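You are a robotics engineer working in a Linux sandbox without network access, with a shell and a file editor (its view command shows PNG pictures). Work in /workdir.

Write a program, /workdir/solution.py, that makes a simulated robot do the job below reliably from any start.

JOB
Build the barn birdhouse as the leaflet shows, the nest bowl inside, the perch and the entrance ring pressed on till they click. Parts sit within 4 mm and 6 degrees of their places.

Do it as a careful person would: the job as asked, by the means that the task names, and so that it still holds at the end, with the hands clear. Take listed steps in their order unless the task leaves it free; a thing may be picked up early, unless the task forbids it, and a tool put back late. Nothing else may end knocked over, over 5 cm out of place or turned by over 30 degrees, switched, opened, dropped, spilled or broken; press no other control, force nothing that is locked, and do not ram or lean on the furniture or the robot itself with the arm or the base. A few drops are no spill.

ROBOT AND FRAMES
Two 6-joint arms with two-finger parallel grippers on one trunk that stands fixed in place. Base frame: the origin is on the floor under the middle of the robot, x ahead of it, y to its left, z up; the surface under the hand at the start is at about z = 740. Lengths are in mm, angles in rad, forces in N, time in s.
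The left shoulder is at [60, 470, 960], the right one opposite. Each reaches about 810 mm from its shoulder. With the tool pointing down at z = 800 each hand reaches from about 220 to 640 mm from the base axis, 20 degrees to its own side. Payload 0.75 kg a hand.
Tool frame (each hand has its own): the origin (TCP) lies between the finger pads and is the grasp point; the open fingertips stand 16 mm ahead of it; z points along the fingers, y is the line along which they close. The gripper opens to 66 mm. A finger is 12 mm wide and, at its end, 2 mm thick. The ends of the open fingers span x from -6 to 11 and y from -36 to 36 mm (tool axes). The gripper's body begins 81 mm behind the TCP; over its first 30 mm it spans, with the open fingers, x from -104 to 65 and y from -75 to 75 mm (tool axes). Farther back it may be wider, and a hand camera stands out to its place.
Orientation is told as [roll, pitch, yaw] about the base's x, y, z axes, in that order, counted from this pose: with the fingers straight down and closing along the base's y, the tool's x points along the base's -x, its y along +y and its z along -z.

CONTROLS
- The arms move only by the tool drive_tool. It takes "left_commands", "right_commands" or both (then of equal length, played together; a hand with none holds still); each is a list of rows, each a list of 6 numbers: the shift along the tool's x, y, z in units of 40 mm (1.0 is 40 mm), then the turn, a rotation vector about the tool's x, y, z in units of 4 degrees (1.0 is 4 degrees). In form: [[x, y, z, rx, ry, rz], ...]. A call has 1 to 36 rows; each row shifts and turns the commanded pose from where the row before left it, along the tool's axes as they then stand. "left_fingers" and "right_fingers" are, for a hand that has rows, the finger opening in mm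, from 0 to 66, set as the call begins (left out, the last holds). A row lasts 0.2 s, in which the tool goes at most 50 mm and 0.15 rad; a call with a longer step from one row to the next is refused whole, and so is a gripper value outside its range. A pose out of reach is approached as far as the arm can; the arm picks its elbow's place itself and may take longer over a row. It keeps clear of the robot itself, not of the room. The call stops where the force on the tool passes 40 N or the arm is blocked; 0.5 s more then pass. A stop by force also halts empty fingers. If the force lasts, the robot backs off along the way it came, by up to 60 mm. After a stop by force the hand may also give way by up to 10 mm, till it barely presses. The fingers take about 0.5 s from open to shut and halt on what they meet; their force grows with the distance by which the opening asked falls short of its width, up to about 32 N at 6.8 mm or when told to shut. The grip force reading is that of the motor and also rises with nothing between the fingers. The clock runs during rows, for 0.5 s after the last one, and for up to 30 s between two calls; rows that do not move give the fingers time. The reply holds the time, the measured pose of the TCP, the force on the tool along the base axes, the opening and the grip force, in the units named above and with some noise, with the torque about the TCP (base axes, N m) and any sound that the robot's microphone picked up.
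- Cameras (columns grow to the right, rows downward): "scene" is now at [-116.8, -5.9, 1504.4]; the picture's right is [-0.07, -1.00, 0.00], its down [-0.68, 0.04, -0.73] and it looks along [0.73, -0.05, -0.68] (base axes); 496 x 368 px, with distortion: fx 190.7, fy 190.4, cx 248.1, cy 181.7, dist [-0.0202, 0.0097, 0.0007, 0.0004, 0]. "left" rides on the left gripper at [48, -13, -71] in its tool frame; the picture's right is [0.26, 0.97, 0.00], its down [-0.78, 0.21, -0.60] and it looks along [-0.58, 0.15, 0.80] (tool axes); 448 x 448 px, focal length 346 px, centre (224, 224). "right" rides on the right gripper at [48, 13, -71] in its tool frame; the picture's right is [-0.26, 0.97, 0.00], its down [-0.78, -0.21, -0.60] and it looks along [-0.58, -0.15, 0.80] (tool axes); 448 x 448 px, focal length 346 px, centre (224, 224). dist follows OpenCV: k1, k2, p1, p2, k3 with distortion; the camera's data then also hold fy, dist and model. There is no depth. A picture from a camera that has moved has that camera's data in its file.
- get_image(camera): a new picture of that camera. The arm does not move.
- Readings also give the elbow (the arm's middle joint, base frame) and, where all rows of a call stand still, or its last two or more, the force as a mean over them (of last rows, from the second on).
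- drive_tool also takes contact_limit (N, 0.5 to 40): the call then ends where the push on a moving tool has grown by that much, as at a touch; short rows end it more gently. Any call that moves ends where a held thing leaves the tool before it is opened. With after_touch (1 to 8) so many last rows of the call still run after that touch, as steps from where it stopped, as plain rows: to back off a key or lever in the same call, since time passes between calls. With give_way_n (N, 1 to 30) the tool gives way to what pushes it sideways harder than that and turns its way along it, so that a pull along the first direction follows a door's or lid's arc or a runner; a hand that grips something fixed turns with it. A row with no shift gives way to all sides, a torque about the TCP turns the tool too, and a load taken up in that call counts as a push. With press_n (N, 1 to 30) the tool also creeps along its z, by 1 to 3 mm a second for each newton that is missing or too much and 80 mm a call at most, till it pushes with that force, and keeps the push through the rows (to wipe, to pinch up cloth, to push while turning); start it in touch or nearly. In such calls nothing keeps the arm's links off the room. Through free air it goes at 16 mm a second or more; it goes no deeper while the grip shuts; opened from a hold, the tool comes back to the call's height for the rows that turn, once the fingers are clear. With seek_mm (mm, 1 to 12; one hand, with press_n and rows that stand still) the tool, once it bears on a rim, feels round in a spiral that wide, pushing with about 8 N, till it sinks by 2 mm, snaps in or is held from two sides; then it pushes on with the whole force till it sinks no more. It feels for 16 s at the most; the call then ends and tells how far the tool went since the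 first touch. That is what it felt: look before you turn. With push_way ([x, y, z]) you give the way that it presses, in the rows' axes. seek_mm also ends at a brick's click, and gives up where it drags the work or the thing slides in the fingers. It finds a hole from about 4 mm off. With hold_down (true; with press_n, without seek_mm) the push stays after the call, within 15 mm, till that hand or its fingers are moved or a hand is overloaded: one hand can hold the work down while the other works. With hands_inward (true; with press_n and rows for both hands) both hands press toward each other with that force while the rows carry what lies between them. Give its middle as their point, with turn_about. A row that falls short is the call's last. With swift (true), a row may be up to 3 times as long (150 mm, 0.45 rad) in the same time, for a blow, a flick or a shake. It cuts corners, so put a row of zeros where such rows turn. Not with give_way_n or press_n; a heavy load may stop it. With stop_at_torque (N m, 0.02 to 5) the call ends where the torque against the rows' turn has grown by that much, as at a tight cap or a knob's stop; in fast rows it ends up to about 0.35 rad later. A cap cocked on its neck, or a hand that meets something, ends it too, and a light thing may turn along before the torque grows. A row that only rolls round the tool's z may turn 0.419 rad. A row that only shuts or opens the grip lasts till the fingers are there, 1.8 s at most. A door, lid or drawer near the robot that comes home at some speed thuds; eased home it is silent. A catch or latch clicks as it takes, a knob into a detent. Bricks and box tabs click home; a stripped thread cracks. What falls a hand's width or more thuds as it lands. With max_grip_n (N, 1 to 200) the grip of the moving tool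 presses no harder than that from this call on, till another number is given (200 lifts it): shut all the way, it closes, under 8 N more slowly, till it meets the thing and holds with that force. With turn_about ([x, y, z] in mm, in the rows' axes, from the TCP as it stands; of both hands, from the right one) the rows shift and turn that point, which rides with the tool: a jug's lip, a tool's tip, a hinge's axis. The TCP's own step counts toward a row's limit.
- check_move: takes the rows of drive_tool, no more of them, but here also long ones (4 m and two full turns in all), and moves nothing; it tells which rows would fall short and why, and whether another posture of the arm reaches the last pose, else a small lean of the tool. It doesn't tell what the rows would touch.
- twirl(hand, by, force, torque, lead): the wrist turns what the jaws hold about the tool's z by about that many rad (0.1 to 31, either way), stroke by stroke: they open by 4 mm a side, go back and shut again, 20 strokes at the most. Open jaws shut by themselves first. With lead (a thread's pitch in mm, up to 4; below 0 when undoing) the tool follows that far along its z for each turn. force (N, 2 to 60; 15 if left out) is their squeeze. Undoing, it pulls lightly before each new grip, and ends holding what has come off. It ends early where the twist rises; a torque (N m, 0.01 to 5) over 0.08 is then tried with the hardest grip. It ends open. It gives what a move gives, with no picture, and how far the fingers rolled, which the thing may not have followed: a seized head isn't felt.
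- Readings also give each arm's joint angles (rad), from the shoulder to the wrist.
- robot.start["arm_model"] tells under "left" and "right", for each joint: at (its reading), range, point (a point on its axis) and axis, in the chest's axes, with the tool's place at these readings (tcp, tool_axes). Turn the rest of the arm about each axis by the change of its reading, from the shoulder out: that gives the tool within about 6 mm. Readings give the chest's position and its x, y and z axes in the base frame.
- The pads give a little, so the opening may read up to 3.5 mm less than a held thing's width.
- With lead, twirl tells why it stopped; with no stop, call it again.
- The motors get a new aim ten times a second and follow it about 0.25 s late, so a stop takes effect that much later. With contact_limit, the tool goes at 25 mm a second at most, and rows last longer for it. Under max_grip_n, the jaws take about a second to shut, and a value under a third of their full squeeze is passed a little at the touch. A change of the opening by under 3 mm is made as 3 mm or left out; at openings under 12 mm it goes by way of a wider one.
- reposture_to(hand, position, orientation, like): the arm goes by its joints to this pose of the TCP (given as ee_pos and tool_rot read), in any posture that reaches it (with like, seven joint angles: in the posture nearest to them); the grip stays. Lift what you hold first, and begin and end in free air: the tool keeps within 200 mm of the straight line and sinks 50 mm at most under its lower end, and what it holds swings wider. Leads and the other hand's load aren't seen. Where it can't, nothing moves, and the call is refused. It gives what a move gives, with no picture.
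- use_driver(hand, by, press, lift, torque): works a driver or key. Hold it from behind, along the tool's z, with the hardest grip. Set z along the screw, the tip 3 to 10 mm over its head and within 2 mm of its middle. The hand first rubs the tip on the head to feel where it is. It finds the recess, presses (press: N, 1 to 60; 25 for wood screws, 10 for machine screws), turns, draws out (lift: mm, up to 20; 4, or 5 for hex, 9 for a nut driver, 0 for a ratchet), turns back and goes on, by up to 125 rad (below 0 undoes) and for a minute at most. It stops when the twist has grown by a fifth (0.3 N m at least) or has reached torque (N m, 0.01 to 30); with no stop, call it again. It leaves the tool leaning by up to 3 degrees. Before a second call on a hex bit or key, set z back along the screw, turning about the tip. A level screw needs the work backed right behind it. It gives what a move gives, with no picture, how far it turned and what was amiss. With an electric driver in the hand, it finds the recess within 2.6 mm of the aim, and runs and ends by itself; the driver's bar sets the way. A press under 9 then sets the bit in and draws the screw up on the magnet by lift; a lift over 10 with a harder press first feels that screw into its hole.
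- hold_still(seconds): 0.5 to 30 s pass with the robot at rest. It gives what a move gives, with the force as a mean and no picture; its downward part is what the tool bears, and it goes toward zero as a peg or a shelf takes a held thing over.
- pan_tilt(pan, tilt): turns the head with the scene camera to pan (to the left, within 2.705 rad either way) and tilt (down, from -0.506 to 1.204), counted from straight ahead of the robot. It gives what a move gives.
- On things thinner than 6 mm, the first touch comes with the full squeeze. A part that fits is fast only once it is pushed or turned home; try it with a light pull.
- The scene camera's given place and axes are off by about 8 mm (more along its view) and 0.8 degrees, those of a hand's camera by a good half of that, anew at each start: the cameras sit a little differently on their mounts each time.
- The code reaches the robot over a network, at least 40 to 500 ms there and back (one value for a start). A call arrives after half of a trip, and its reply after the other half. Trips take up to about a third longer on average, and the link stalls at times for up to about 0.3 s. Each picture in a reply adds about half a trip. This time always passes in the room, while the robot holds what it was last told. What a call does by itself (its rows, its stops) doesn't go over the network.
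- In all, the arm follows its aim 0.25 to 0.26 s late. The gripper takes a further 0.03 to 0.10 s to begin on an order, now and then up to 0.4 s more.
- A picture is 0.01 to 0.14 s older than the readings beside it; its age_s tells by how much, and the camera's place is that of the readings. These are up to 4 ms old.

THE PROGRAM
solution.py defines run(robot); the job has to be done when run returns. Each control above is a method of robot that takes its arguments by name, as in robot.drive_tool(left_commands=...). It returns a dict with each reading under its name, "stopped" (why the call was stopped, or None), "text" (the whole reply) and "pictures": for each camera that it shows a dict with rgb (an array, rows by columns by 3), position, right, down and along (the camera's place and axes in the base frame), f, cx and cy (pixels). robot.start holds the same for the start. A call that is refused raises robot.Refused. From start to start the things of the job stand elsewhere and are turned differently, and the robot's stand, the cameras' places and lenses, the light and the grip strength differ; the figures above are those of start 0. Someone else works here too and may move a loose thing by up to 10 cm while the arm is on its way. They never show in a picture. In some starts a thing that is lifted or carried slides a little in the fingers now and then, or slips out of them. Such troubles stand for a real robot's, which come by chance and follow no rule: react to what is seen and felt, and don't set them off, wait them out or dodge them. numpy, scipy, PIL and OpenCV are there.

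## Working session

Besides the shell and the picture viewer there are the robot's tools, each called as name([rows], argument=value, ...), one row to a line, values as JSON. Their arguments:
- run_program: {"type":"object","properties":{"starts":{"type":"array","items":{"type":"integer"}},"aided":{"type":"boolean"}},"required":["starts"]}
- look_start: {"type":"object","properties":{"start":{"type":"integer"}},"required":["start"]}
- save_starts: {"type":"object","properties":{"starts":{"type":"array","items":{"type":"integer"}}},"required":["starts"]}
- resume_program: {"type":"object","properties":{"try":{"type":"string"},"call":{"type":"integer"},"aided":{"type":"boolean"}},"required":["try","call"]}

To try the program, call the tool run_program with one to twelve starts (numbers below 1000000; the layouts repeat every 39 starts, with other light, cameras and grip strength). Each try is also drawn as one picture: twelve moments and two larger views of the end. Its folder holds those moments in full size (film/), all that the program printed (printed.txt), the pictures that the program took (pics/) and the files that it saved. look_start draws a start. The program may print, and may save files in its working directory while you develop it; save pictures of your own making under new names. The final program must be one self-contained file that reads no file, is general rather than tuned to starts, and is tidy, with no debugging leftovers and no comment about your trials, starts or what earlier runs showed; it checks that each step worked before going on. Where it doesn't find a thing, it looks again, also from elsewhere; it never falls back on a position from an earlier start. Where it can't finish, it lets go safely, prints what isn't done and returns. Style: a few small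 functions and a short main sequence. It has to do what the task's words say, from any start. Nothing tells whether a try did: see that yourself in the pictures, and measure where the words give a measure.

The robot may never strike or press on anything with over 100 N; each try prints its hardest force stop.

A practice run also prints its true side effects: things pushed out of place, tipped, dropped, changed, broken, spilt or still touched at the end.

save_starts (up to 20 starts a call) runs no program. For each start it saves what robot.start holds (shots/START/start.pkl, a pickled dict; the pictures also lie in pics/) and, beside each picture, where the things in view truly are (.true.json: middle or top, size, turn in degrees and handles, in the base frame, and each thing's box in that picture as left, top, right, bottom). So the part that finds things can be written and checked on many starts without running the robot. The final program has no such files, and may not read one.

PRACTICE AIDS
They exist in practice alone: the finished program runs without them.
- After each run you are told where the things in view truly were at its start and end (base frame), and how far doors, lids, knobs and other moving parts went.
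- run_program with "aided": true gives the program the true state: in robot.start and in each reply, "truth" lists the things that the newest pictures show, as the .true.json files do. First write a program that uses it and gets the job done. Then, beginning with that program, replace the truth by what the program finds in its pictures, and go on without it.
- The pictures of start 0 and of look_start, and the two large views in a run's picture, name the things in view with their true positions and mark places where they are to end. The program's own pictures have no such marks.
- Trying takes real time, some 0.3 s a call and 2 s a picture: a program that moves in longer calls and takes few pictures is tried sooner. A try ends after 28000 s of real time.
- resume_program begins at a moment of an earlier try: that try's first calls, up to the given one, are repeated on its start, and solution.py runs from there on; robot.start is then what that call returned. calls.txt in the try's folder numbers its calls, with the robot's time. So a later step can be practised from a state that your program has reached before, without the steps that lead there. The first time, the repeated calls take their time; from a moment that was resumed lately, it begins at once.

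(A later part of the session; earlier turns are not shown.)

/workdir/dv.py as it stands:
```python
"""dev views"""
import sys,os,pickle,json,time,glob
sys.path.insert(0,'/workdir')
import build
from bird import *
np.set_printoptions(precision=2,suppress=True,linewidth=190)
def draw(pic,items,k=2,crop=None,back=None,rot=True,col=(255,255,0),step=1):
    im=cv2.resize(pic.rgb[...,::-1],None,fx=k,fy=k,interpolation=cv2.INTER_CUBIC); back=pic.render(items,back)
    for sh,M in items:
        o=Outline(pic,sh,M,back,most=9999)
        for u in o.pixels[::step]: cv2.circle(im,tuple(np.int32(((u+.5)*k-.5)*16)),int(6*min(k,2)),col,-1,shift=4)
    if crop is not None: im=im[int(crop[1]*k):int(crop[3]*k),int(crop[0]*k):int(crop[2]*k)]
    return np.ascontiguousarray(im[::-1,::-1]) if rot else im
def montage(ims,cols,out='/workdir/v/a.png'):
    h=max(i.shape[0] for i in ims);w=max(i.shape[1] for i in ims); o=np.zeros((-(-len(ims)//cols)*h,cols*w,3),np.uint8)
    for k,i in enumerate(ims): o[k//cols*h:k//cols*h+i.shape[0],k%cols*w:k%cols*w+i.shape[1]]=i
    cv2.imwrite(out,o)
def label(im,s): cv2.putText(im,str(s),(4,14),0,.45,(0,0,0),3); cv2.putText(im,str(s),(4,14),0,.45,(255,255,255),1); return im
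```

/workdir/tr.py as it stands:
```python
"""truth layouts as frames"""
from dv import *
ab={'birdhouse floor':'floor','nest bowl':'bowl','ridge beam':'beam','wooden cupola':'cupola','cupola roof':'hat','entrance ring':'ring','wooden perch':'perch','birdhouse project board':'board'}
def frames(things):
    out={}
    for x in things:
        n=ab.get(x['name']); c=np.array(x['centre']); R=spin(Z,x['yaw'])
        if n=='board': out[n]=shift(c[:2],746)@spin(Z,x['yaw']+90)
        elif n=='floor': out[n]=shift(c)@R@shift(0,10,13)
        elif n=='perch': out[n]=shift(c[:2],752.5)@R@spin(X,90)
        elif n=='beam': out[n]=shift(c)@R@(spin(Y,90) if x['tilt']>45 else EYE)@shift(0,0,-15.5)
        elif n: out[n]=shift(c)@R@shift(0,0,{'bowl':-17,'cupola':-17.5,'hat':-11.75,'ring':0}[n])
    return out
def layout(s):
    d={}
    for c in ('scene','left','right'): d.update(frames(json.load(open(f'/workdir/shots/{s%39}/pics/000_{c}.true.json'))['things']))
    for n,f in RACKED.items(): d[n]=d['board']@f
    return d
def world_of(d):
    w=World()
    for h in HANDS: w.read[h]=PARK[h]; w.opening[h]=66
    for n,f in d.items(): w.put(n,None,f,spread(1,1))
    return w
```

```bash
cd /workdir && cat src/s8*.py src/s9*.py
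```

```text
# ---------------------------------------------------------------- grasps, places and plans

BACK_OFF, RACK_OPENING = 45, 42
LEANS = (-55, -45, -35, -20, 0, 10, 20, 30, 38, 45)


def holds(points, leans=LEANS, yaws=(0,), liked=20, base=EYE):
    """Tool poses in a part's frame that close along its y and lean about it, with a cost for each."""
    return [(base @ spin(Z, yaw) @ pose(DOWN, point) @ spin(Y, lean) @ shift(-PAD), abs(lean - liked) / 15 + .7 * k)
            for yaw in yaws for k, point in enumerate(points) for lean in leans]


class Part:
    """How a part is held, and where and how it goes in. Place and mouth are in the floor's frame.

    Spare grasps serve only to move the part about on the board."""

    def __init__(self, width, grasps, alike, place, mouth, depth, half, play=24, lift=32, spare=()):
        self.width, self.opening, self.lift = width, min(width + play, OPEN), lift
        self.grasps, self.costs = map(np.array, zip(*grasps, *spare))
        self.spare = np.arange(len(self.grasps)) >= len(grasps)
        self.alike = np.array([spin(Z, yaw) for yaw in range(0, 360, alike)])
        self.place, self.mouth, self.depth, self.half = place, mouth, depth, np.array(half)


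def wall_part(x):
    grasps = holds([(5, 0, 86), (25, 0, 86)], range(10, 71, 10), liked=40)
    return Part(8, grasps, 180, shift(x, 0, 0) @ spin(Z, 90), shift(x, 0, 0), TAB, (4, 28))


def gable_part(y, alike):
    grasps = holds([(29, 0, 104), (42, 0, 96)], range(10, 81, 10), range(0, alike, 180), 45)
    return Part(8, grasps, alike, shift(0, y, 0), shift(0, y, 0), TAB, (36, 4), play=30)


def panel_part(side):
    def on_slope(along, out):
        x, z = EAVE + along * UPHILL + out * OUTWARD
        return shift(side * x, 0, z) @ spin(Y, side * SLOPE)
    grasps = holds([(69, 0, 14), (69, 0, 0)], range(30, 91, 10), liked=55)
    place = on_slope(20.65, 4) @ spin(Y, -side * 90) @ spin(Z, 90)
    return Part(8, grasps, 180, place, on_slope(24.85, 11), 11, (8, 58))


def on_front(out, z):
    return shift(0, -58 - out, z) @ UPRIGHT


def on_ridge(z, yaw=0):
    return shift(0, 0, NOTCH + z) @ spin(Z, yaw)


CROSSWISE = spin(Z, 90)
PARTS = {
    "floor": Part(29, holds([(0, -33.3, -2), (0, 33.3, -2)], LEANS[2:-1], range(0, 360, 90), 10), 360, EYE, EYE, 0, (0, 0), play=11, lift=45),
    "bowl": Part(50, holds([(0, 0, 24)]), 10, shift(0, 0, -14), EYE, 14, (21, 21)),
    "far wall": wall_part(54), "near wall": wall_part(-54),
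    "flower gable": gable_part(54, 180), "front gable": gable_part(-54, 360),
    "perch": Part(13, holds([(8, 0, 2.5)], (30, 38), (0,), 38, spin(Y, -90))
                  + holds([(-8, 0, 2.5)], (-55, -48), (180,), 0, spin(Y, -90)), 15,
                  on_front(18, PEG), on_front(8.8, PEG), 8.8, (3, 3),
                  spare=holds([(0, 0, 2.5)], LEANS[2:], (0, 180), 10, spin(Y, -90))),
    "ring": Part(48, holds([(0, 0, 2.5)], liked=0), 15, on_front(6, HOLE), on_front(6, HOLE), 6, (17, 17)),
    "beam": Part(13, holds([(x, 0, 15) for x in (0, 25, -25, 50, -50)], base=CROSSWISE), 180,
                 on_ridge(0), on_ridge(11), 11, (7, 58), spare=holds([(2.5, 0, 33)], (35, 45, 55, 68, 80), liked=0)),
    "first panel": panel_part(1), "second panel": panel_part(-1),
    "cupola": Part(28, holds([(0, 0, 17)]), 90, on_ridge(24), on_ridge(35), 11, (5, 5)),
    "hat": Part(26, holds([(0, 0, 16.5)], yaws=(0, 90)), 180, on_ridge(52), on_ridge(59), 7, (5, 5)),
    "vane": Part(49, holds([(0, 1, 31)], base=CROSSWISE) + holds([(0, -1, 31)], base=inv(CROSSWISE)), 360,
                 on_ridge(75.5, 180), on_ridge(75.5), 12.7, (6, 3)),
}


GABLES = ["flower gable", "front gable"]
HOSTS = {"perch": GABLES[1:], "ring": GABLES[1:], "beam": GABLES, "first panel": GABLES, "second panel": GABLES,
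         "cupola": ["beam"], "hat": ["cupola"], "vane": ["hat"]}
# For the parts that click: the middle of the squeeze, how far the fingers stay back from it, and their opening.
PINCHES = {"perch": ((0, -73, PEG), 2, OPEN), "ring": ((0, -61, HOLE), 21, 42)}


def pinching(world, name, hands):
    """The hand and the tool's pose on the floor for squeezing a part home against the front gable."""
    (point, short, opening), options = PINCHES[name], []
    for hand, (grasp, cost) in itertools.product(hands, holds([(0, 0, 0)], range(-50, 51, 5), (0, 180), 0, shift(point))):
        grasp = grasp @ shift(0, 0, -short)
        joints = backward(hand, [world.pose("floor") @ grasp @ shift(0, 0, -back) for back in (0, 25, 50)])
        clear = Room(world, hand, [name], PARK[OTHER[hand]] if len(hands) > 1 else None).clearance(joints, opening).min()
        options.append((min(leeway(joints).min() * 30, clear * 2, 8) - cost, len(options), hand, grasp))
    return max(options)[2:]


def ease(world, name, frame, way=Z * 30, rough=False):
    """How much room (mm) there is to hold a part at a pose, by hand, like pose and grasp; negative if none."""
    part, values = PARTS[name], []
    tools = (frame @ part.alike)[:, None] @ part.grasps
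    for hand in HANDS:
        joints = backward(hand, np.stack([tools, tools @ shift(0, 0, -BACK_OFF), shift(way) @ tools], 2))
        value = np.minimum(leeway(joints).min(2) * 80, 12)
        if not rough and (value > 0).any():
            clear = Room(world, hand, [name], PARK[OTHER[hand]]).clearance(joints[value > 0].reshape(-1, 6), part.opening)
            value[value > 0] = np.minimum(value[value > 0], clear.reshape(-1, 3).min(1) * 3)
        awkward = (joints[:, :, 0, [3, 5]] ** 2).sum(-1) / 30 + np.maximum(1.1 - joints[..., 2].min(2), 0)
        values.append(value / (1 + awkward))
    return np.array(values)


def ease_at_place(world, name, site):
    part = PARTS[name]
    way = (site @ part.mouth)[:3, 2] * (part.depth + 15)
    return np.where(part.spare, -20, ease(world, name, site @ part.place, way))


class Move:
    """The easiest hand and grasp for carrying a part, from the ease at both ends."""

    def __init__(self, name, picking, placing):
        part, value = PARTS[name], np.minimum(picking.max(1), placing.max(1))
        side, grasp = np.unravel_index((value - part.costs + 20 * (value > 1) + 10 * (value > 2.5)).argmax(), value.shape)
        like = part.alike[picking[side, :, grasp].argmax()]
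        self.ease, self.hand, self.grasp = value[side, grasp], HANDS[side], like @ part.grasps[grasp]
        self.turn = part.alike[placing[side, :, grasp].argmax()] @ inv(like)


def mounting(world, name, site):
    return Move(name, ease(world, name, world.pose(name)), ease_at_place(world, name, site))


def foreseen(world, name, site):
    """The world as it will be when a part's turn comes."""
    future = copy.deepcopy(world)
    for earlier in itertools.takewhile(lambda other: other != name, PARTS):
        future.put(earlier, None, site @ PARTS[earlier].place, 0)
    return future


def crowded(world, name, rest, stands, margin):
    """Whether anything is within the margin round a part that rests on the board at each of these stands."""
    flat = carry(rest, HULLS[name])
    spans = zip(flat.min(0)[:2] - margin + 8, flat.max(0)[:2] + margin - 8)
    grid = level(list(itertools.product(*[np.linspace(a, b, 2 + int((b - a) / 16)) for a, b in spans])), 9)
    points = grid @ stands[:, :3, :3].transpose(0, 2, 1) + stands[:, None, :3, 3]
    return distances(points, world.obstacles([name], ground=False), ground=False).min(1) < 8


def resting_places(world, name, rest, site):
    """Free poses on the board for a loose part."""
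    spots = np.array([shift(x, y, 0) for x in range(-140, 141, 20) for y in range(-375, 376, 25)])
    yaws = np.array([spin(Z, yaw) for yaw in range(0, 1 if name in ("bowl", "ring") else 360, 30)])
    stands = (spots[:, None] @ yaws).reshape(-1, 4, 4)
    corners = np.array(list(itertools.product(*carry(rest, SHAPES[name].boxes[0]).T)))
    corners = corners @ stands[:, :3, :3].transpose(0, 2, 1) + stands[:, None, :3, 3]
    stands = world.pose("board") @ stands[(np.abs(corners[..., :2]) < [190 if name == "floor" else 162, 392]).all((1, 2))]
    if name == "floor":
        return stands[~crowded(world, name, rest, stands, 10)] @ rest
    stands = stands[~crowded(world, name, rest, stands, 16)]
    return stands[~crowded(foreseen(world, name, site), name, rest, stands, 16)] @ rest


def relays(world, name, rest, site, goal):
    """Moves to resting places, each with the lesser of its own ease and that of going on to the goal."""
    source, future = world.pose(name), foreseen(world, name, site)
    picking, near, ranked = ease(world, name, source), site if name == "floor" else source, []
    for frame in sorted(resting_places(world, name, rest, site), key=lambda frame: np.dot(gap(frame, near), (1, .5)))[:900]:
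        there = ease(world, name, frame, rough=True).max(1)
        first, second = np.minimum(picking.max(1), there).max(), np.minimum(there, goal.max(1)).max()
        if first > 1:
            ranked.append((-min(first, second, 8), len(ranked), frame))
    for _, rank, frame in sorted(ranked)[:60]:
        move = Move(name, picking, ease(world, name, frame))
        if move.ease > 1:
            value = min(move.ease, Move(name, ease(future, name, frame), goal).ease)
            yield value, -rank, move, frame @ move.turn
            if value > 6:
                return


def relay(world, name, site):
    """A move to a resting place from which a part gets on more easily. Gives the move and the pose."""
    goal = ease_at_place(foreseen(world, name, site), name, site)
    options = list(relays(world, name, LOOSE[name][2][0], site, goal))
    if not options and name == "beam":
        raising = np.where(PARTS[name].spare & (PARTS[name].costs < 4), 12, -20) + 0 * goal
        options = list(relays(world, name, shift(0, 0, 7) @ spin(Y, 90), site, raising))
    if not options:
        raise Trouble(f"the {name} is out of reach")
    return max(options)[2:]


def handle(world, racks, way):
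    """The hand and the tool's pose on the board for sliding the board along a way by one of these racks."""
    options = []
    for rack, hand in itertools.product(racks, HANDS):
        base, end = shift(RACKED[rack][:2, 3], 0) @ CROSSWISE, RACKS[rack][1] / 2 - 12
        grasps, costs = map(np.array, zip(*holds([(0, 0, 10), (end, 0, 10)], LEANS[4:], (0, 180), 20, base)))
        tools, room = world.pose("board") @ grasps, Room(world, hand, rival=PARK[OTHER[hand]])
        joints = backward(hand, np.stack([tools, shift(way * 1.6) @ tools, tools @ shift(0, 0, -BACK_OFF)], 1))
        for grasp, cost, rows in zip(grasps, costs, joints):
            clear = room.clearance(rows[::2], RACK_OPENING).min()
            options.append((min(leeway(rows).min() * 40, clear * 4, 14) - cost, len(options), hand, grasp))
    if max(options)[0] < 0:
        raise Trouble("the board can't be moved")
    return max(options)[2:]


VIEWS = np.array([spin(Z, azimuth) @ spin(Y, 90 + elevation) @ spin(Z, roll) for azimuth in range(0, 360, 15)
                  for elevation in (12, 25, 38, 50, 62, 75) for roll in range(0, 360, 30)])


def vantages(world, hand, point, distance, wish, unlike=(), ignore=()):
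    """Postures with a free view of a point, best first: along the wished direction, and unlike earlier ones."""
    reaches = [shift(point) @ VIEWS @ shift(0, 0, -distance * scale) for scale in (1, 1.3)]
    cameras = np.vstack(reaches) @ spin(X, -11)
    joints = backward(hand, cameras @ inv(world.pose(hand + " eye", hand)))
    cost = norm(unit(point - cameras[:, :3, 3]) - unit(wish), axis=1) * norm(wish) * 1500
    cost += norm((joints - world.joints(hand)) * LEVERS, axis=1) * .4 + np.repeat([0, 250], len(VIEWS))
    if len(unlike):
        cost -= norm((joints[:, None] - unlike) * [1.5, 1.5, 1.5, 1, 1.5, .6], axis=2).min(1) * 500
    room, sight = Room(world, hand), Room(world, hand, ignore)
    for k in sorted(np.flatnonzero(leeway(joints) > .06), key=cost.__getitem__):
        ray = point + np.outer(np.linspace(25, distance * .8, 20), unit(cameras[k, :3, 3] - point))
        if sight.free(ray).min() > 4 and room.clearance(joints[k], OPEN)[0] > 28:
            yield joints[k]

# ---------------------------------------------------------------- finding the parts

SMALL = ("beam", "bowl", "hat", "ring", "cupola", "perch")
SWEEPS = [(-60, -290), (-60, 290), (-80, 150), (-80, -100), (110, -90), (110, 60), (90, 330), (-150, 380),
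          (-150, -380), (60, -380), (170, 250)]


class Scout:
    """Moves the hand cameras about to calibrate the arms and to find things."""

    def __init__(self, robot):
        self.robot, self.world = robot, World()
        self.arms = {hand: Arm(robot, self.world, hand) for hand in HANDS}
        self.eyes = Eyes(robot, self.world)

    def post(self, hand, point, distance, wish, unlike=(), ignore=()):
        """Turns a hand's camera on a point. False where the arm can't get a view."""
        for joints in itertools.islice(vantages(self.world, hand, point, distance, wish, unlike, ignore), 3):
            with contextlib.suppress(Trouble):
                self.arms[hand].travel(joints, OPEN)
                return True
        return False

    def watch(self, hand, *view, **options):
        if self.post(hand, *view, **options):
            self.eyes.take(hand)
            return True
        return False

    def nearer(self, point):
        """The hand on a point's side; the other arm is parked."""
        hand = "left" if point[1] > 0 else "right"
        self.arms[OTHER[hand]].park()
        return hand

    def overview(self):
        """Finds the board and the floor with the head's camera."""
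        for arm in self.arms.values():
            arm.park()
        for pan, tilt in ((0, .9), (-.25, .8), (.25, 1)):
            self.robot.pan_tilt(pan=pan, tilt=tilt)
            self.eyes.take("scene")
            if self.eyes.spot("board") and self.eyes.spot("floor"):
                for name, frame in RACKED.items():
                    self.world.put(name, "board", frame, spread(.8, 1))
                return
        raise Trouble("the board or the floor is not in sight")

    def calibrate(self, hand):
        """Views the floor from unlike postures, which tells the arm's errors."""
        used = []
        self.arms[OTHER[hand]].park()
        for distance in (300, 250, 280, 230, 250):
            if self.watch(hand, self.world.pose("floor")[:3, 3], distance, -Z * .4, used):
                used.append(self.world.joints(hand))
                if self.eyes.measure("floor", [0]) or self.eyes.spot("floor"):
                    self.eyes.measure_all([name for name in self.world.known() if name != "floor"])
                    for name in self.missing(SMALL) * (len(used) > 2):
                        self.eyes.spot(name)

    def missing(self, names):
        return [name for name in names if name not in self.world.parent]

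    def sweep(self, names, first=()):
        """Looks over the board place by place, and then closer at what was glimpsed, till these things are found."""
        places = [*first, *carry(self.world.pose("board"), level(SWEEPS, 15))]
        glimpsed = []
        for point in places:
            if self.missing(names) and self.watch(self.nearer(point), point, 290, -Z, ignore=SHAPES):
                self.eyes.measure_all(self.world.known())
                for name in self.missing(names):
                    if not self.eyes.spot(name):
                        glimpsed += [(name, place) for place in self.eyes.glimpses(name)]
        for k, (name, point) in enumerate(glimpsed[:12]):
            again = any(norm(point - other) < 30 for _, other in glimpsed[:k])
            wish = -Z + unit(point - SHOULDER[HANDS[int(point[1] < 0)]]) * again
            if self.missing([name]) and self.watch(self.nearer(point), point, 190, wish):
                self.eyes.spot(name)

    def orient(self, name):
        """Tells which way round the perch or the hat lies, by the dark of its socket or slot."""
        world, eyes = self.world, self.eyes
        frame = world.pose(name)
        for side in (1, -1, 0):
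            wish = -Z if name == "hat" else frame[:3, 2] * side - Z * .6
            if self.watch(self.nearer(frame[:3, 3]), frame[:3, 3], 150, wish * 2, ignore=[name]) and eyes.measure(name):
                toward = unit(world.pose(eyes.eye, name)[:3, 3])[2]
                if name == "hat":
                    marks, flip = [level(np.outer([-5, 5], way), 23.5) for way in np.eye(2)], spin(Z, 90)
                else:
                    marks, flip = [level(circle(radius), np.sign(toward) * 18) for radius in (1.2, 4.3)], spin(X, 180)
                seen = [eyes.picture.project(carry(world.pose(name, eyes.eye), points)) for points in marks]
                inner, outer = [np.median(sample(eyes.picture.tint, pixels[None])[..., 0]) for pixels in seen]
                log('orient', name, toward, inner, outer)
                if abs(toward) > .45:
                    right = inner < outer if name == "hat" else (inner < outer - .15) == (toward < 0)
                    return eyes.rest(name, world.pose(name) @ (EYE if right else flip), 1, 2)
        raise Trouble(f"it can't be seen which way the {name} lies")

    def survey(self):
        self.overview()
        for hand in HANDS:
            self.calibrate(hand)
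        self.sweep(SMALL)
        self.home = self.world.pose("board")
```

```bash
cd /workdir && cat src/sa*.py; cat devrun.py
```

```text
# ---------------------------------------------------------------- handling the parts

class Lost(Trouble):
    """A part is not where it was thought to be."""


class Handler(Scout):
    """Picks parts up, carries them and puts them down."""

    def behold(self, hand, name, scale=1):
        self.eyes.take(hand)
        self.world.slacken(name, scale)
        return self.eyes.measure(name)

    def pick(self, name, move):
        world, hand, arm, part = self.world, move.hand, self.arms[move.hand], PARTS[name]

        def tool(back):
            return world.pose(name) @ move.grasp @ shift(0, 0, -back)
        self.arms[OTHER[hand]].park()
        arm.travel(backward(hand, tool(BACK_OFF)), part.opening)
        for back in (26, 17) if name == "floor" else (20, 0):
            if not self.behold(hand, name, .7):
                raise Lost(f"the {name} is not where it was")
            arm.glide(tool(back), 7)
        arm.settle(tool(back), PAD, 1)
        if back:
            arm.glide(tool(0), 4)
            log('      entered', to_twist(inv(tool(0)) @ arm.tool()) * [1, 1, 1, 57, 57, 57])
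        width = arm.grip(0) if (inv(tool(0)) @ arm.tool())[2, 3] > -3.5 else 0
        log('gripped', name, width, to_twist(inv(tool(0)) @ arm.tool()) * [1, 1, 1, 57, 57, 57])
        if abs(width - part.width + 1) > 5:
            self.let_go(hand, name)
            raise Trouble(f"the fingers missed the {name}")
        world.put(name, hand, inv(move.grasp), spread(.8, .8))
        arm.load, arm.unladen, self.move = name, arm.sag, move
        arm.glide(shift(0, 0, part.lift) @ arm.tool(), 5, free=False)
        self.check_hold(hand, name, 2)
        log('in hand', name, world.opening[hand], to_twist(shift(-PAD) @ world.pose(name, hand) @ move.grasp @ shift(PAD)) * [1, 1, 1, 57, 57, 57])

    def check_hold(self, hand, name, scale=1):
        if self.world.opening[hand] < 3 or not self.behold(hand, name, scale):
            raise Lost(f"the {name} is not in the fingers")

    def let_go(self, hand, name):
        arm = self.arms[hand]
        arm.sag, arm.load = arm.unladen if arm.load else arm.sag, None
        arm.grip(PARTS[name].opening)
        arm.glide(arm.tool() @ shift(0, 0, -BACK_OFF), 7)

    def set_down(self, hand, name, frame):
        world, arm = self.world, self.arms[hand]

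        def tool(height):
            return shift(0, 0, height) @ frame @ inv(world.pose(name, hand))
        arm.travel(backward(hand, tool(PARTS[name].lift)))
        self.check_hold(hand, name)
        arm.glide(tool(7), 7)
        arm.settle(tool(7), PAD, 2)
        arm.glide(tool(-5), 2, free=False)
        log('set down', to_twist(inv(frame) @ world.pose(name)) * [1, 1, 1, 57, 57, 57])
        reached = world.pose(name)
        yaw = np.degrees(to_twist(reached @ inv(frame))[5])
        self.eyes.rest(name, shift(reached[:2, 3], frame[2, 3]) @ spin(Z, yaw) @ pose(frame[:3, :3]), 2.5, 2.5)
        self.let_go(hand, name)
        if not self.behold(hand, name):
            raise Lost(f"the {name} did not stay where it was put")

    def shift_aside(self, name, site):
        move, frame = relay(self.world, name, site)
        log('relay', name, move.hand, move.ease, frame[:3, 3])
        self.pick(name, move)
        self.set_down(move.hand, name, frame)

    def drag(self, racks, way):
        """Slides the board over the table by one of these empty racks."""
        world = self.world
        hand, grasp = handle(world, racks, way)
        arm = self.arms[hand]

        def tool(back):
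            return world.pose("board") @ grasp @ shift(0, 0, -back)
        self.arms[OTHER[hand]].park()
        arm.travel(backward(hand, tool(BACK_OFF)), RACK_OPENING)
        self.eyes.take(hand)
        self.eyes.measure_all(world.known())
        arm.glide(tool(0), 7)
        arm.settle(tool(0), PAD, 1.5)
        if abs(arm.grip(0) - 19) < 4:
            point = carry(arm.tool(), PAD)
            with contextlib.suppress(Trouble):
                arm.haul(way)
            self.follow_board(point, (carry(arm.tool(), PAD) - point) * [1, 1, 0])
        arm.grip(RACK_OPENING)
        arm.glide(arm.tool() @ shift(0, 0, -BACK_OFF), 7)
        self.locate_board(hand)

    def follow_board(self, point, moved):
        """Notes that a point of the board has moved; pulled off its middle, the board turns as well."""
        board = self.world.pose("board")
        lever = (point - board[:3, 3]) * [1, 1, 0]
        yaw = np.degrees(np.cross(lever, moved)[2] / (lever @ lever + 230 ** 2))
        log('board moved', moved, yaw)
        move = adjoint(inv(board) @ shift(point))
        cover = move @ spread(np.array([3, 3, .2]), np.array([.1, .1, 2])) @ move.T
        self.world.put("board", None, shift(moved) @ about(point, spin(Z, yaw)) @ board, cover)

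    def locate_board(self, hand):
        """Measures the board anew by the house and by what else stands on it."""
        for distance in (330, 270, 300):
            if self.watch(hand, self.world.pose("floor")[:3, 3], distance, -Z) and self.eyes.measure("floor"):
                self.eyes.measure_all(self.world.known())
                return log('board', to_twist(self.world.pose('board')) * [1, 1, 1, 57, 57, 57])
        raise Trouble("the floor is not to be seen")

    def clinch(self, name, hands):
        """Squeezes the perch or the ring home, with one finger behind the gable. True at its snap."""
        hand, grasp = pinching(self.world, name, hands)
        arm, opening, clear = self.arms[hand], PINCHES[name][2], (148 - grasp[2, 3]) / -grasp[2, 2]

        def tool(back):
            return self.world.pose("floor") @ grasp @ shift(0, 0, -back)
        if len(hands) > 1:
            self.arms[OTHER[hand]].park()
        arm.travel(backward(hand, tool(clear)), opening)
        self.behold(hand, "floor")
        self.eyes.measure("front gable")
        arm.glide(tool(0), 7)
        arm.settle(tool(0), PAD, 1)
        if len(hands) == 1: self.eyes.take(hands[0]); self.eyes.take(OTHER[hands[0]])
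        log('clinch', hand, grasp[:3, 2], arm.grip(0), arm.heard, arm.reply[hand + '_gripper_force'], to_twist(inv(tool(0)) @ arm.tool()) * [1, 1, 1, 57, 57, 57])
        snapped = "snap" in arm.heard or "click" in arm.heard
        if len(hands) == 1: self.eyes.take(OTHER[hands[0]])
        arm.grip(opening)
        arm.glide(tool(clear), 8)
        self.world.slacken("floor", 2)
        return snapped


class Fitting:
    """Brings a held part to its place. Motions are told in the mouth's frame, from where the part begins to enter."""

    def __init__(self, builder, name):
        self.builder, self.world, self.name, self.part = builder, builder.world, name, PARTS[name]
        self.hand, self.place = builder.move.hand, self.part.place @ builder.move.turn
        self.arm, self.cameras, self.hosts = builder.arms[self.hand], [self.hand], HOSTS.get(name, ["floor"])
        self.tip = inv(self.place) @ self.part.mouth @ shift(0, 0, -self.part.depth)
        self.hold = self.world.pose(name, self.hand) @ self.tip

    def mouth(self):
        """The mouth's pose, as the parts that form it really stand."""
        frames = [self.world.pose(host) @ inv(self.builder.places[host]) for host in self.hosts]
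        if len(frames) == 1:
            return frames[0] @ self.part.mouth
        ends = [carry(frame, self.part.mouth[:3, 3] + Y * y) for frame, y in zip(frames, (54, -54))]
        return pose((self.world.pose("floor") @ self.part.mouth)[:3, :3], np.mean(ends, 0))

    def tool(self, motion):
        return self.mouth() @ motion @ inv(self.hold)

    def reached(self):
        return inv(self.mouth()) @ self.world.pose(self.name) @ self.tip

    def sunk(self):
        """How deep the part is in, at its highest corner."""
        return -carry(self.reached(), level(rect(*self.part.half * 1.6), 0))[:, 2].max()

    def report(self, tag):
        log(tag, to_twist(self.reached()) * [1, 1, 1, 57, 57, 57], round(self.sunk(), 1))

    def sight(self):
        """Measures the part and the house with the cameras that are on them."""
        world, eyes, seen = self.world, self.builder.eyes, False
        frame = list(dict.fromkeys(["floor", *self.hosts]))
        for name in [*frame, self.name]:
            world.slacken(name, .6 if name == "floor" else 1)
        for hand in self.cameras:
            eyes.take(hand)
            for name in frame:
                eyes.measure(name)
            eyes.measure_all([name for name in self.builder.places if name not in [*frame, self.name, "bowl"]])
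            seen |= eyes.measure(self.name)
        self.report('sight')
        if not seen:
            raise Lost(f"the {self.name} is not to be seen")

    def hover(self, motion, within):
        self.hold = self.world.pose(self.name, self.hand) @ self.tip
        self.arm.glide(self.tool(motion), 4)
        self.arm.settle(self.tool(motion), self.hold[:3, 3], within, self.mouth()[:3, 2])
        self.report('hover')

    def slide(self, motions):
        self.arm.follow(backward(self.hand, [self.tool(motion) for motion in motions]), free=False)
        self.report('slide')
        self.sight()

    def approach(self):
        other, point = OTHER[self.hand], carry(self.mouth(), (0, 0, 14))
        aside = np.sign(self.part.mouth[1, 3]) * (self.name in GABLES)
        self.arm.travel(backward(self.hand, self.tool(shift(0, aside * 14, 24))))
        wish = unit(unit((point - SHOULDER[other]) * [1, 1, 0]) - Z * .5) * .6
        if self.name not in ("bowl", *PINCHES) and self.builder.post(other, point, 200, wish, ignore=[self.name]):
            self.cameras.insert(0, other)
        self.sight()
        self.hover(shift(0, aside * 2, 6), 1.6)

    def circling(self, radius, z):
        angles, twist = np.linspace(0, 4 * np.pi, 20), radius / max(self.part.half.max(), 25)
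        sizes = np.minimum(angles / np.pi, 1) * np.minimum(4 - angles / np.pi, 1)
        return [shift(radius * size * np.cos(angle), radius * size * np.sin(angle), z)
                @ spin(Z, np.degrees(twist * size * np.sin(angle * 1.5)) * .7) for angle, size in zip(angles, sizes)]

    def hook(self):
        """Hangs the ring on its collar by its top, lets it centre itself there, and swings it on."""
        stations = np.array([(2, 1, 8), (2, -2.5, 8), (-1.5, -3, 8), (-1.2, -4, 2), (-.5, -5.5, 1)])
        rows = np.vstack([np.linspace(first, second, 4, False) for first, second in zip(stations, stations[1:])])
        motions = [shift(0, lift, z) @ about((0, 17, 0), spin(X, -tilt)) for lift, z, tilt in rows]
        self.hover(motions[0], .8)
        self.slide(motions[1:])

    def enter(self):
        """Gets the part's end into its mouth: straight, or by feeling round for it."""
        for _ in range(4):
            self.sight()
            if self.name == "ring":
                self.hook()
            else:
                self.hover(shift(0, 0, 1.8), .5)
                self.slide([shift(0, 0, z) for z in np.linspace(1, -3.5, 7)])
            for radius in (1.3, 2.3, 0):
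                if self.sunk() > 1.4:
                    return
                if radius:
                    self.slide(self.circling(radius, -3.5))
            self.arm.glide(self.tool(shift(0, 0, 6)), 3)
        raise Trouble(f"the {self.name} does not go in")

    def seat(self):
        """Slides the part home, or as far as it goes before its snap."""
        depth = self.part.depth - 2 * (self.name in PINCHES)
        for radius, beyond in ((0, 1), (1, 2), (1.8, 4), (2.5, 6)):
            if self.sunk() > depth - 1.6:
                return
            zs = np.linspace(-max(self.sunk(), 3), -depth - beyond, 8)
            self.slide([shift(0, 0, z) for z in zs] + (self.circling(radius, zs[-1]) if radius else []))
        if self.sunk() < depth / 2:
            raise Trouble(f"the {self.name} sticks")

    def release(self):
        reached = self.world.pose(self.name, "floor")
        self.world.put(self.name, "floor", between(reached, self.place, .5), spread(1.5, 1.5))
        self.builder.places[self.name] = self.place
        self.builder.let_go(self.hand, self.name)
        self.sight()


class Builder(Handler):
    """Works through the leaflet, taking up each part from the state that it is in."""

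    def __init__(self, robot):
        super().__init__(robot)
        self.places, self.snapped, self.oriented = {}, set(), set()

    def site(self):
        """Where the floor is, or is to go: near enough for both arms, the path toward the right one."""
        if "floor" in self.places:
            return self.world.pose("floor")
        board = self.world.pose("board")
        return shift(carry(board, (-98, 12 - board[1, 3], 0))[:2], BOARD + 26)

    def in_the_way(self, name):
        world, site = self.world, self.site()
        plot = inv([site @ shift(0, -10, 0)]), np.array([[80, 90, 100]])
        near = distances(carry(world.pose(name), HULLS[name]), plot, False).min()
        return near < 12 or near < 60 and mounting(foreseen(world, name, site), name, site).ease < 2

    def misplaced(self, name):
        part, frame = PARTS[name], self.world.pose(name, "floor")
        middle = shift(SHAPES[name].boxes[0].mean(0))
        mm, degrees = min([gap(frame @ like @ middle, part.place @ middle) for like in part.alike], key=lambda miss: miss[1])
        if len(part.alike) > 4:
            degrees = np.degrees(np.arccos(np.clip(frame[:3, 2] @ part.place[:3, 2], -1, 1)))
        log('off', name, round(mm, 1), round(degrees, 1))
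        return mm > 3.2 + 1.5 * (name in PINCHES and name not in self.snapped) or degrees > 5 + 3 * (name in PINCHES)

    def at_the_brink(self, name):
        return carry(self.world.pose(name, "board"), HULLS[name])[:, 0].min() < -168

    def clear_of(self, hinders):
        """Moves one loose part that hinders aside. True if none does."""
        for name in SMALL:
            if name in self.world.parent and name not in self.places and hinders(name):
                self.busy = name
                self.shift_aside(name, self.site())
                return False
        return True

    def empty_racks(self, side):
        return [name for name in RACKED if name in self.places and RACKED[name][1, 3] * side > 0]

    def drawn(self, side):
        """How far one side of the board has come from where it was."""
        return carry(self.world.pose("board"), Y * side * 220) - carry(self.home, Y * side * 220)

    def fetch(self, name):
        move = mounting(self.world, name, self.site())
        side = np.sign(RACKED[name][1, 3]) if name in RACKED else 0
        log('plan', name, move.hand, round(move.ease, 1), 'z', move.grasp[:3, 2])
        if move.ease < 2.5 and self.empty_racks(side) and norm(self.drawn(side)) < 70:
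            if self.clear_of(self.at_the_brink):
                self.drag(self.empty_racks(side), -X * (50 if move.ease < -10 else 28))
        elif move.ease > 1:
            if name != "floor" or self.clear_of(self.in_the_way):
                self.pick(name, move)
        elif name in LOOSE:
            if name != "floor" or self.clear_of(self.in_the_way):
                self.shift_aside(name, self.site())
        else:
            raise Trouble(f"the {name} is out of reach")

    def return_board(self):
        """Pushes the board back if it was drawn far."""
        for _ in range(4):
            side = max((1, -1), key=lambda side: norm(self.drawn(side)))
            if norm(self.drawn(side)) < 36:
                return
            self.drag(self.empty_racks(side), -self.drawn(side) * [1, 1, 0])
        raise Trouble("the board is not back in its place")

    def fit(self, name):
        if name == "floor":
            self.set_down(self.move.hand, name, self.site())
            self.places[name] = EYE
            return
        fitting = self.f = Fitting(self, name)
        fitting.approach()
        fitting.enter()
        fitting.seat()
        if name == "ring" and self.clinch(name, [OTHER[fitting.hand]]):
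            self.snapped.add(name)
        fitting.release()

    def advance(self, name):
        """Takes the next step with a part. True once it is in place."""
        world = self.world
        self.busy = name
        if name not in world.parent:
            raise Lost(f"the {name} is not to be found")
        elif world.parent[name] in HANDS:
            self.fit(name)
        elif name not in self.places:
            if name in ("perch", "hat") and name not in self.oriented:
                self.orient(name)
                self.oriented.add(name)
            self.fetch(name)
        elif name != "floor" and self.misplaced(name):
            del self.places[name]
        elif name in PINCHES and name not in self.snapped:
            if not self.clinch(name, HANDS):
                raise Trouble(f"the {name} did not click")
            self.snapped.add(name)
        else:
            return True
        return False

    def refind(self, name):
        """Opens the hand that lost a part and looks for the part, first where it last was."""
        world = self.world
        last = [np.r_[world.pose(name)[:2, 3], BOARD + 15]] if name in world.parent else []
        for arm in self.arms.values():
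            if arm.load:
                arm.load, arm.sag = None, arm.unladen
                arm.grip(OPEN)
        if name not in LOOSE:
            raise Trouble(f"the {name} is lost")
        world.forget(name)
        self.places.pop(name, None)
        self.oriented.discard(name)
        self.sweep([name], last)

    def mount(self, name):
        troubles = 0
        for _ in range(20):
            try:
                if self.advance(name):
                    return
            except Trouble as trouble:
                print(f"{name}: {trouble}")
                log('TROUBLE', trouble)
                troubles += 1
                if troubles > 3:
                    raise
                if isinstance(trouble, Lost):
                    self.refind(self.busy)
        raise Trouble(f"the {name} does not get to its place")
"""dev wrapper: logging, overlays, checkpoints"""
import sys,os,pickle,time,copy,traceback
sys.path.insert(0,'/workdir')
import bird
from bird import *
np.set_printoptions(precision=2,suppress=True,linewidth=190)
class Proxy:
    def __init__(s,robot,n=0): s._r=robot; s.n=n; s.start=robot.start; s.Refused=robot.Refused; s.t=0; s.last=None
    def __getattr__(s,k):
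        f=getattr(s._r,k)
        def call(**kw):
            s.n+=1; r=f(**kw); s.t=r.get('time',s.t); s.last=r
            if r.get('stopped') or r.get('heard') or 'out of reach' in r.get('text',''): log('  !!',k,r.get('stopped'),r.get('heard'),r['text'][:260].replace('\n',' | '))
            if k!='get_image':
                h='left' if 'left_commands' in kw or kw.get('hand')=='left' else 'right'
                print(s.n,f'{s.t:.1f}',k,h,len(kw.get(h+'_commands',[])),np.round(r[h+'_ee_pos'],1),'F',np.round(r[h+'_ft_force'],0),'w',r[h+'_gripper_width'],'q',np.round(backward(h,read_pose(r,h)),3).tolist(),file=CALLF,flush=True)
            return r
        return call
P=[None]; SH=[0]
def log(*a):
    print(f'[{P[0].n} {P[0].t:.0f}s]',*a,file=LOGF,flush=True)
bird.log=log
def snap(world):
    w=copy.copy(world); w.state=world.state.copy(); w.cover=world.cover.astype(np.float64).copy()
    for k in ('parent','base','read','opening'): setattr(w,k,dict(getattr(world,k)))
    return w
_take=Eyes.take
def take(s,camera):
    _take(s,camera); SH[0]=P[0].n
    s.rec=dict(n=P[0].n,data=P[0].last['pictures'][camera],camera=camera,cast=s.cast[camera].copy(),before=snap(s.world),fits=[],truth=P[0].last.get('truth'),mount=s.mount)
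    dump(s)
def dump(s):
    s.rec['after']=snap(s.world); pickle.dump(s.rec,open(f'look_{s.rec["n"]:04d}.pkl','wb'))
Eyes.take=take
_measure=Eyes.measure
def measure(s,name,*a,**k):
    s.last=None; p0=s.world.pose(name,s.eye) if name in s.world.parent else None
    ok=_measure(s,name,*a,**k); f=s.last
    if f is not None:
        g=gap(p0,f.frame)
        log(f'    {s.eye[0]} {name}: {"ok" if ok else "NO"} q{f.quality:.2f} f{f.fill:.2f} n{f.count} s{f.surprise:.1f} d{g[0]:.1f}/{g[1]:.1f}'+(f' x{-s.scale}' if s.scale else ''))
        s.rec['fits'].append((name,f.frame,ok,f.quality)); dump(s)
    return ok
Eyes.measure=measure
_spot=Eyes.spot
def spot(s,name,*a,**k):
    t=time.time(); ok=_spot(s,name,*a,**k)
    if ok:
        F=s.world.pose(name); log(f'    {s.eye[0]} spot {name}: {F[:3,3].round(0)} yaw {np.degrees(np.arctan2(F[1,0],F[0,0])):.0f} ({time.time()-t:.1f}s)')
        s.rec['fits'].append((name,s.world.pose(name,s.eye),ok,0)); dump(s)
    return ok
Eyes.spot=spot
def checkpoint(b,tag=''):
    r=b.robot; b.robot=b.eyes.robot=None
    for a in b.arms.values(): a.robot=None
    pickle.dump(b,open(f'ck_{r.n:04d}.pkl','wb')); attach(b,r); log('== checkpoint',tag)
def attach(b,r):
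    b.robot=b.eyes.robot=r
    for a in b.arms.values(): a.robot=r
def begin(robot,n=0):
    global LOGF,CALLF
    CALLF=open('moves.txt','w'); LOGF=open('log.txt','w'); P[0]=Proxy(robot,n); return P[0]
def resume(robot,folder,n):
    r=begin(robot,n); b=pickle.load(open(f'/workdir/runs/{folder}/ck_{n:04d}.pkl','rb')); attach(b,r)
    for a in b.arms.values():
        if not hasattr(a,'sag'): a.sag=a.lags.mean(0); a.drag=DRAG; a.unladen=a.sag
    if not hasattr(b,'places'): b.places={'floor':EYE,**{n:b.world.base[n] for n in b.world.known() if b.world.parent[n]=='floor'}}
    return b
```

```bash
cd /workdir && cat plan39.py; cat lg.sh; cat lk.py; ls runs | tail -8; (time python plan39.py $(seq 0 19) > v/plan_a.txt 2>&1 &) ; (python plan39.py $(seq 20 38) > v/plan_b.txt 2>&1 &); sleep 1
```

```text
from tr import *
def desc(m):
    G=m.grasp; return f"{m.ease:.0f}{m.hand[0]}"
def st(F): return f"({F[0,3]:.0f},{F[1,3]:.0f},{np.degrees(np.arctan2(F[1,0],F[0,0])):.0f})"
for s in map(int,sys.argv[1:]):
  t0=time.time(); d=layout(s); w=world_of(d); b=d['board']; site=shift(b[0,3]-98,12,772); o=[]
  try:
    for n in SMALL:
        if n not in d: continue
        fut=foreseen(w,n,site); near=distances(carry(d[n],HULLS[n]),(inv(np.array([site@shift(0,-10,0)])),np.array([[80,90,100.]])),False).min()
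        if near<12 or near<60 and mounting(fut,n,site).ease<2:
            m,F=relay(w,n,site); w.put(n,None,F,0); o.append(f"[{n} {near:.0f} {desc(m)} {st(F)}]")
    for n in PARTS:
        if n not in d: w.put(n,None,site@PARTS[n].place,0); continue
        for k in range(4):
            m=mounting(w,n,site)
            if m.ease>1: break
            if n in RACKED: break
            m,F=relay(w,n,site); w.put(n,None,F,0); o.append(f"[{n} {desc(m)} {st(F)}]")
        if m.ease<5: o.append(f"{n[:5]} {desc(m)}"+('!!!' if m.ease<=1 else ''))
        w.put(n,None,site@PARTS[n].place,0)
  except Trouble as e: o.append('!!!'+str(e))
  print(s,' '.join(o),f'{time.time()-t0:.0f}s',flush=True)
#!/bin/bash
# lg.sh run from to : log without rack measurements
awk -v a=${2:-0} -v b=${3:-99999} '{ if (match($0,/^\[[0-9]+/)) n=substr($0,2,RLENGTH-1)+0; if (n>=a && n<=b) print }' /workdir/runs/$1/log.txt | cut -c1-${W:-200} | grep -v "${X:-zzzz}" | sed -e 's/  */ /g'
"""lk.py run n[@name or @x0,y0,x1,y1] ... : overlays"""
from dv import *
def load(run,n):
    f=glob.glob(f'/workdir/runs/{run}/look_{int(n):04d}.pkl')[0]; r=pickle.load(open(f,'rb'))
    e=Eyes.__new__(Eyes); e.picture=Picture(r['data'],r['cast']); e.eye=r['camera']+' eye'; e.world=r['after']; e.cast={r['camera']:r['cast']}; r['eyes']=e
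    return r
def show(r,k=1,name=None,crop=None,plain=False,which='after',size=440):
    e=r['eyes']; e.world=w=r[which]; pic=e.picture
    if name:
        M=[f[1] for f in r['fits'] if f[0]==name]; M=M[-1] if M else w.pose(name,e.eye)
        u=pic.project(carry(M,HULLS[name])).clip(0,448); c=(u.min(0)+u.max(0))/2; h=min(224,max((u.max(0)-u.min(0)).max()/2+10,20)); c=c.clip(h,448-h); crop=(*(c-h),*(c+h))
    if crop is not None: k=size/max(crop[2]-crop[0],crop[3]-crop[1])
    im=cv2.resize(pic.rgb[...,::-1],None,fx=k,fy=k,interpolation=cv2.INTER_CUBIC)
    fits={f[0]:f for f in r['fits']}
    for n in [] if plain else w.known():
        if n=='board': continue
        M=fits[n][1] if n in fits else w.pose(n,e.eye); col=(255,255,0) if n in fits and fits[n][2] else (255,0,255) if n in fits else (255,128,0)
        for u in Outline(pic,SHAPES[n],M,e.backdrop(n),most=9999).pixels: cv2.circle(im,tuple(np.int32(((u+.5)*k-.5)*16)),int(5*min(k,2.5)),col,-1,shift=4)
    if crop is not None: im=im[int(crop[1]*k):int(crop[3]*k),int(crop[0]*k):int(crop[2]*k)]
    return label(np.ascontiguousarray(im if r['camera']=='scene' else im[::-1,::-1]),f"{r['n']} {r['camera']}")
if __name__=='__main__':
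    run=sys.argv[1]; ims=[]; cols=3
    for a in sys.argv[2:]:
        if '_start' in a: run=a; continue
        if a.startswith('c='): cols=int(a[2:]); continue
        plain=a.endswith('!'); a=a.rstrip('!'); n,_,c=a.partition('@'); r=load(run,n)
        ims.append(show(r,plain=plain,name=c.replace('_',' ') if c and ',' not in c else None,crop=[float(v) for v in c.split(',')] if ',' in c else None))
    montage(ims,min(cols,len(ims)))
019_start16
019_start2
019_start33
020_start0
020_start16
020_start2
020_start33
021_start0
```

```bash
cd /workdir && X='\] \+[lrs] \|settle' ./lg.sh 020_start0 243 470 | cut -c1-170
```

```text
[243 520s] sight [ 0.43 -0. -13.43 -0.04 0.06 -0.36] 13.4
[243 520s] off flower gable 1.0 0.4
[243 520s] == checkpoint flower gable
[243 520s] plan front gable left 8.7 z [ 0.64 -0. -0.77]
[251 547s] gripped front gable 7.3 [ 0.46 0.56 -0.51 0.18 -0.13 -0.2 ]
[253 549s] in hand front gable 7.3 [-0.15 -0.16 0.7 0.39 0.17 0.09]
[258 571s] sight [ 0.15 -9.44 18.84 0.93 -0.49 -0.79] -19.1
[261 576s] hover [ 0.17 -1.14 5.47 0.04 0.1 0.11] -5.5
[263 576s] sight [ 0.58 -1.08 5.19 0.17 0.12 0.11] -5.3
[266 582s] hover [-0.17 0.13 2.34 -0.18 0.22 0.24] -2.5
[267 584s] slide [ 0.23 -0.37 -2.93 -0.18 0.13 0.01] 2.9
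[269 584s] sight [-0.3 0.07 -3.24 0.01 0.16 -0.09] 3.2
[270 588s] slide [ 0.21 -0.72 -12.18 0.02 0.15 -0.17] 12.1
[272 588s] sight [ 0.51 -0.19 -12.07 0.31 0.27 0.04] 11.9
[276 594s] sight [ 0.22 -0.3 -12.53 0.02 -0.02 0.11] 12.5
[276 594s] off front gable 0.4 0.1
[276 594s] == checkpoint front gable
[279 612s] orient perch -0.8037850345893613 3.7878811 4.274973
[279 612s] plan perch right 5.3 z [ 0.79 0. -0.62]
[288 628s] gripped perch 11.4 [ 1.19 -0.59 1.07 0.1 0.04 0.02]
[290 630s] in hand perch 11.4 [-1.25 0.01 -1.11 -0.62 2.12 0.09]
[292 636s] sight [ 4.61 2.31 28.98 -1.44 0.68 0.68] -29.1
[295 641s] hover [ 1.13 -0.68 7.09 -0.05 -0.32 -0.1 ] -7.1
[296 641s] sight [ 1.13 -0.87 6.69 0.35 -0.39 0.06] -6.7
[302 650s] hover [0.18 0.02 1.49 0.01 0.2 0.19] -1.5
[303 652s] slide [ 0.47 1.13 -3.19 -0.25 0.09 0.19] 3.2
[304 652s] sight [ 0.13 1.75 -2.81 1.09 0.43 0.25] 2.7
[305 655s] slide [-0.1 1.81 -7.13 0.9 0.18 0.26] 7.1
[306 655s] sight [ 0.02 1.5 -6.99 0.86 0.07 0.45] 7.0
[309 660s] sight [ 0.3 1.07 -6.25 3.56 -1.27 0.22] 6.1
[309 660s] off perch 2.0 3.6
[317 684s] !! drive_tool None snap time: 684.2 | left_ee_pos: [249.7, 423.3, 1061.8] | left_tool_rot: [-0.003, -0.186, -0.272] | left_ft_force: [4.3, -1.5, 2.8] | left_me
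[317 684s] clinch right [-0.26 0. -0.97] 42.9 snap 32.1 [ 1.62 0.85 -4.86 0.15 0.48 -0.16]
[319 689s] off perch 2.0 3.6
[319 689s] == checkpoint perch
[319 689s] plan ring right 10.2 z [ 0. 0. -1.]
[327 706s] gripped ring 45.5 [-1.27 0.97 -0.39 -0.39 -0.12 0.2 ]
[329 708s] in hand ring 45.5 [ 1.39 -0.02 0.44 0.26 0.15 0.21]
[331 716s] sight [-2.85 0.16 20.24 0.46 1.11 -1.5 ] -20.6
[334 722s] hover [-0.29 -0.39 5.87 -0.25 0.2 -0.92] -6.0
[335 722s] sight [-0.28 -0.32 5.55 -0.25 0.19 -0.88] -5.7
[343 734s] hover [-0.72 1.99 3.25 -7.97 0.08 -0.3 ] -5.2
[344 738s] slide [ 0.88 0.02 -5.22 -1.43 -0.04 -0.05] 4.9
[345 738s] sight [ 0.57 0.11 -3.68 -0.42 -0.06 0.02] 3.6
[354 758s] !! drive_tool None snap time: 757.8 | left_ee_pos: [355.8, -36.2, 888.5] | left_tool_rot: [0.049, -0.25, -0.022] | left_ft_force: [4.2, -11.6, 7.0] | left_mean
[354 758s] clinch left [ 0.26 0. -0.97] 19.1 snap 32.4 [-0.37 1.17 -0.36 0.09 -0.26 0.18]
[360 766s] sight [ 0.18 0.31 -4.73 0.09 -0.16 -0.26] 4.7
[360 766s] off ring 1.0 0.2
[360 766s] == checkpoint ring
[360 766s] plan beam left 10.1 z [ 0. 0.34 -0.94]
[367 787s] gripped beam 13.0 [-0. 0.68 -0.37 0.29 0.28 -0.17]
[369 790s] in hand beam 13.0 [ 0.29 -0.15 -0.3 0.7 -0.32 0.3 ]
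[373 801s] sight [ 1.18 1.45 21.45 -0.32 -0.21 0.14] -21.7
[374 806s] hover [-0.84 1.02 4.51 0.38 0.59 0.18] -4.9
[376 806s] sight [-0.56 0.88 4.46 0.45 0.53 0.14] -4.9
[385 819s] hover [ 0.35 1.63 1.54 0.33 -0.11 0.24] -1.8
[386 822s] slide [ 1.1 0.37 0.45 -0.17 -0.22 0.17] -0.6
[388 822s] sight [ 1.13 -0.15 0.49 0.18 0.1 0.09] -0.6
[389 829s] slide [-0.05 -0.89 -1.35 0.11 0.37 0.12] 1.2
[391 829s] sight [-0.07 -0.78 -1.69 0.46 0.46 0.09] 1.3
[392 837s] slide [-0.62 -0.27 -3.11 0.71 0.44 0.09] 2.5
[394 837s] sight [-0.17 -0.03 -3.23 0.71 0.51 0.14] 2.6
[395 842s] slide [ 0. -0.7 -10.5 0.78 0.33 0.3 ] 9.8
[397 842s] sight [ 0.2 -0.36 -11.01 0.89 0.37 0.25] 10.3
[401 849s] sight [ 0.31 -0.51 -11.78 -0.16 -0.66 0.14] 11.6
[401 849s] off beam 0.7 0.7
[401 849s] == checkpoint beam
[401 849s] plan first panel right 4.7 z [-0.87 0. -0.5 ]
[411 873s] gripped first panel 6.8 [-0.75 -0.18 0.7 0.08 -0.11 0.31]
[413 876s] in hand first panel 6.8 [-0.39 -0.32 1.06 -0.56 -1.28 -0.58]
[417 886s] sight [-2.88 -4.46 29.07 -0.48 0.04 1.99] -29.5
[420 893s] hover [-0.66 -0.63 5.94 -0.29 -0.02 0.01] -6.2
[422 893s] sight [-1.85 -0.65 5.81 -0.41 0.04 -0.15] -6.2
[431 906s] hover [-0.62 -0.11 0.43 -0.19 0.35 0.18] -0.6
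[432 909s] slide [-0.88 0.54 0.44 0.07 -0.34 -0.1 ] -0.5
[434 909s] sight [-1.47 0.28 0.14 -0.01 -0.41 -0.79] -0.2
[435 916s] slide [-1.86 0.27 0.37 0.19 -0.21 -0.5 ] -0.6
[437 916s] sight [-1.56 0.53 0.21 0.11 -0.3 -0.56] -0.3
[438 924s] slide [-1.96 0.38 0.25 0.07 -0.4 -0.68] -0.4
[440 924s] sight [-1.98 0.48 0.2 -0.02 -0.49 -0.75] -0.3
[443 928s] sight [ 0.1 -1.42 6.85 0.2 -0.32 -0.75] -7.1
[447 935s] hover [ 0.29 -0.06 1. -0.35 0.05 -0.13] -1.3
[448 938s] slide [ 0.16 -0.27 1.01 0.31 -0.3 -0.26] -1.3
[450 938s] sight [-0.15 0.72 0.55 0.21 -0.32 -0.25] -0.8
[451 945s] slide [-1.68 -0.12 0.85 0.41 -0.35 0.02] -1.2
[453 945s] sight [-1.31 0.32 1.3 0.54 -0.45 -0.18] -1.8
[454 952s] slide [-0.42 -0.05 0.92 0.47 -0.3 -0.11] -1.3
[456 952s] sight [-0.21 -0.58 1.02 0.43 -0.47 -0.15] -1.4
[459 956s] sight [ 1.64 0.9 5.98 0.21 -0.03 0.05] -6.2
[462 962s] hover [ 0.2 -0.43 1.53 -0.08 0.07 -0.01] -1.6
[463 964s] slide [-0.21 -0.46 0.96 0.44 -0.29 -0.27] -1.3
[465 964s] sight [-0.14 0.09 1.07 0.41 -0.43 -0.46] -1.5
[466 971s] slide [-1.21 -0.87 1.23 0.5 -0.2 -0.23] -1.7
[468 971s] sight [-1.19 -0.85 1.36 0.52 -0.34 -0.25] -1.8
[469 979s] slide [-0.57 0.65 1.24 0.53 -0.37 -0.42] -1.7
```

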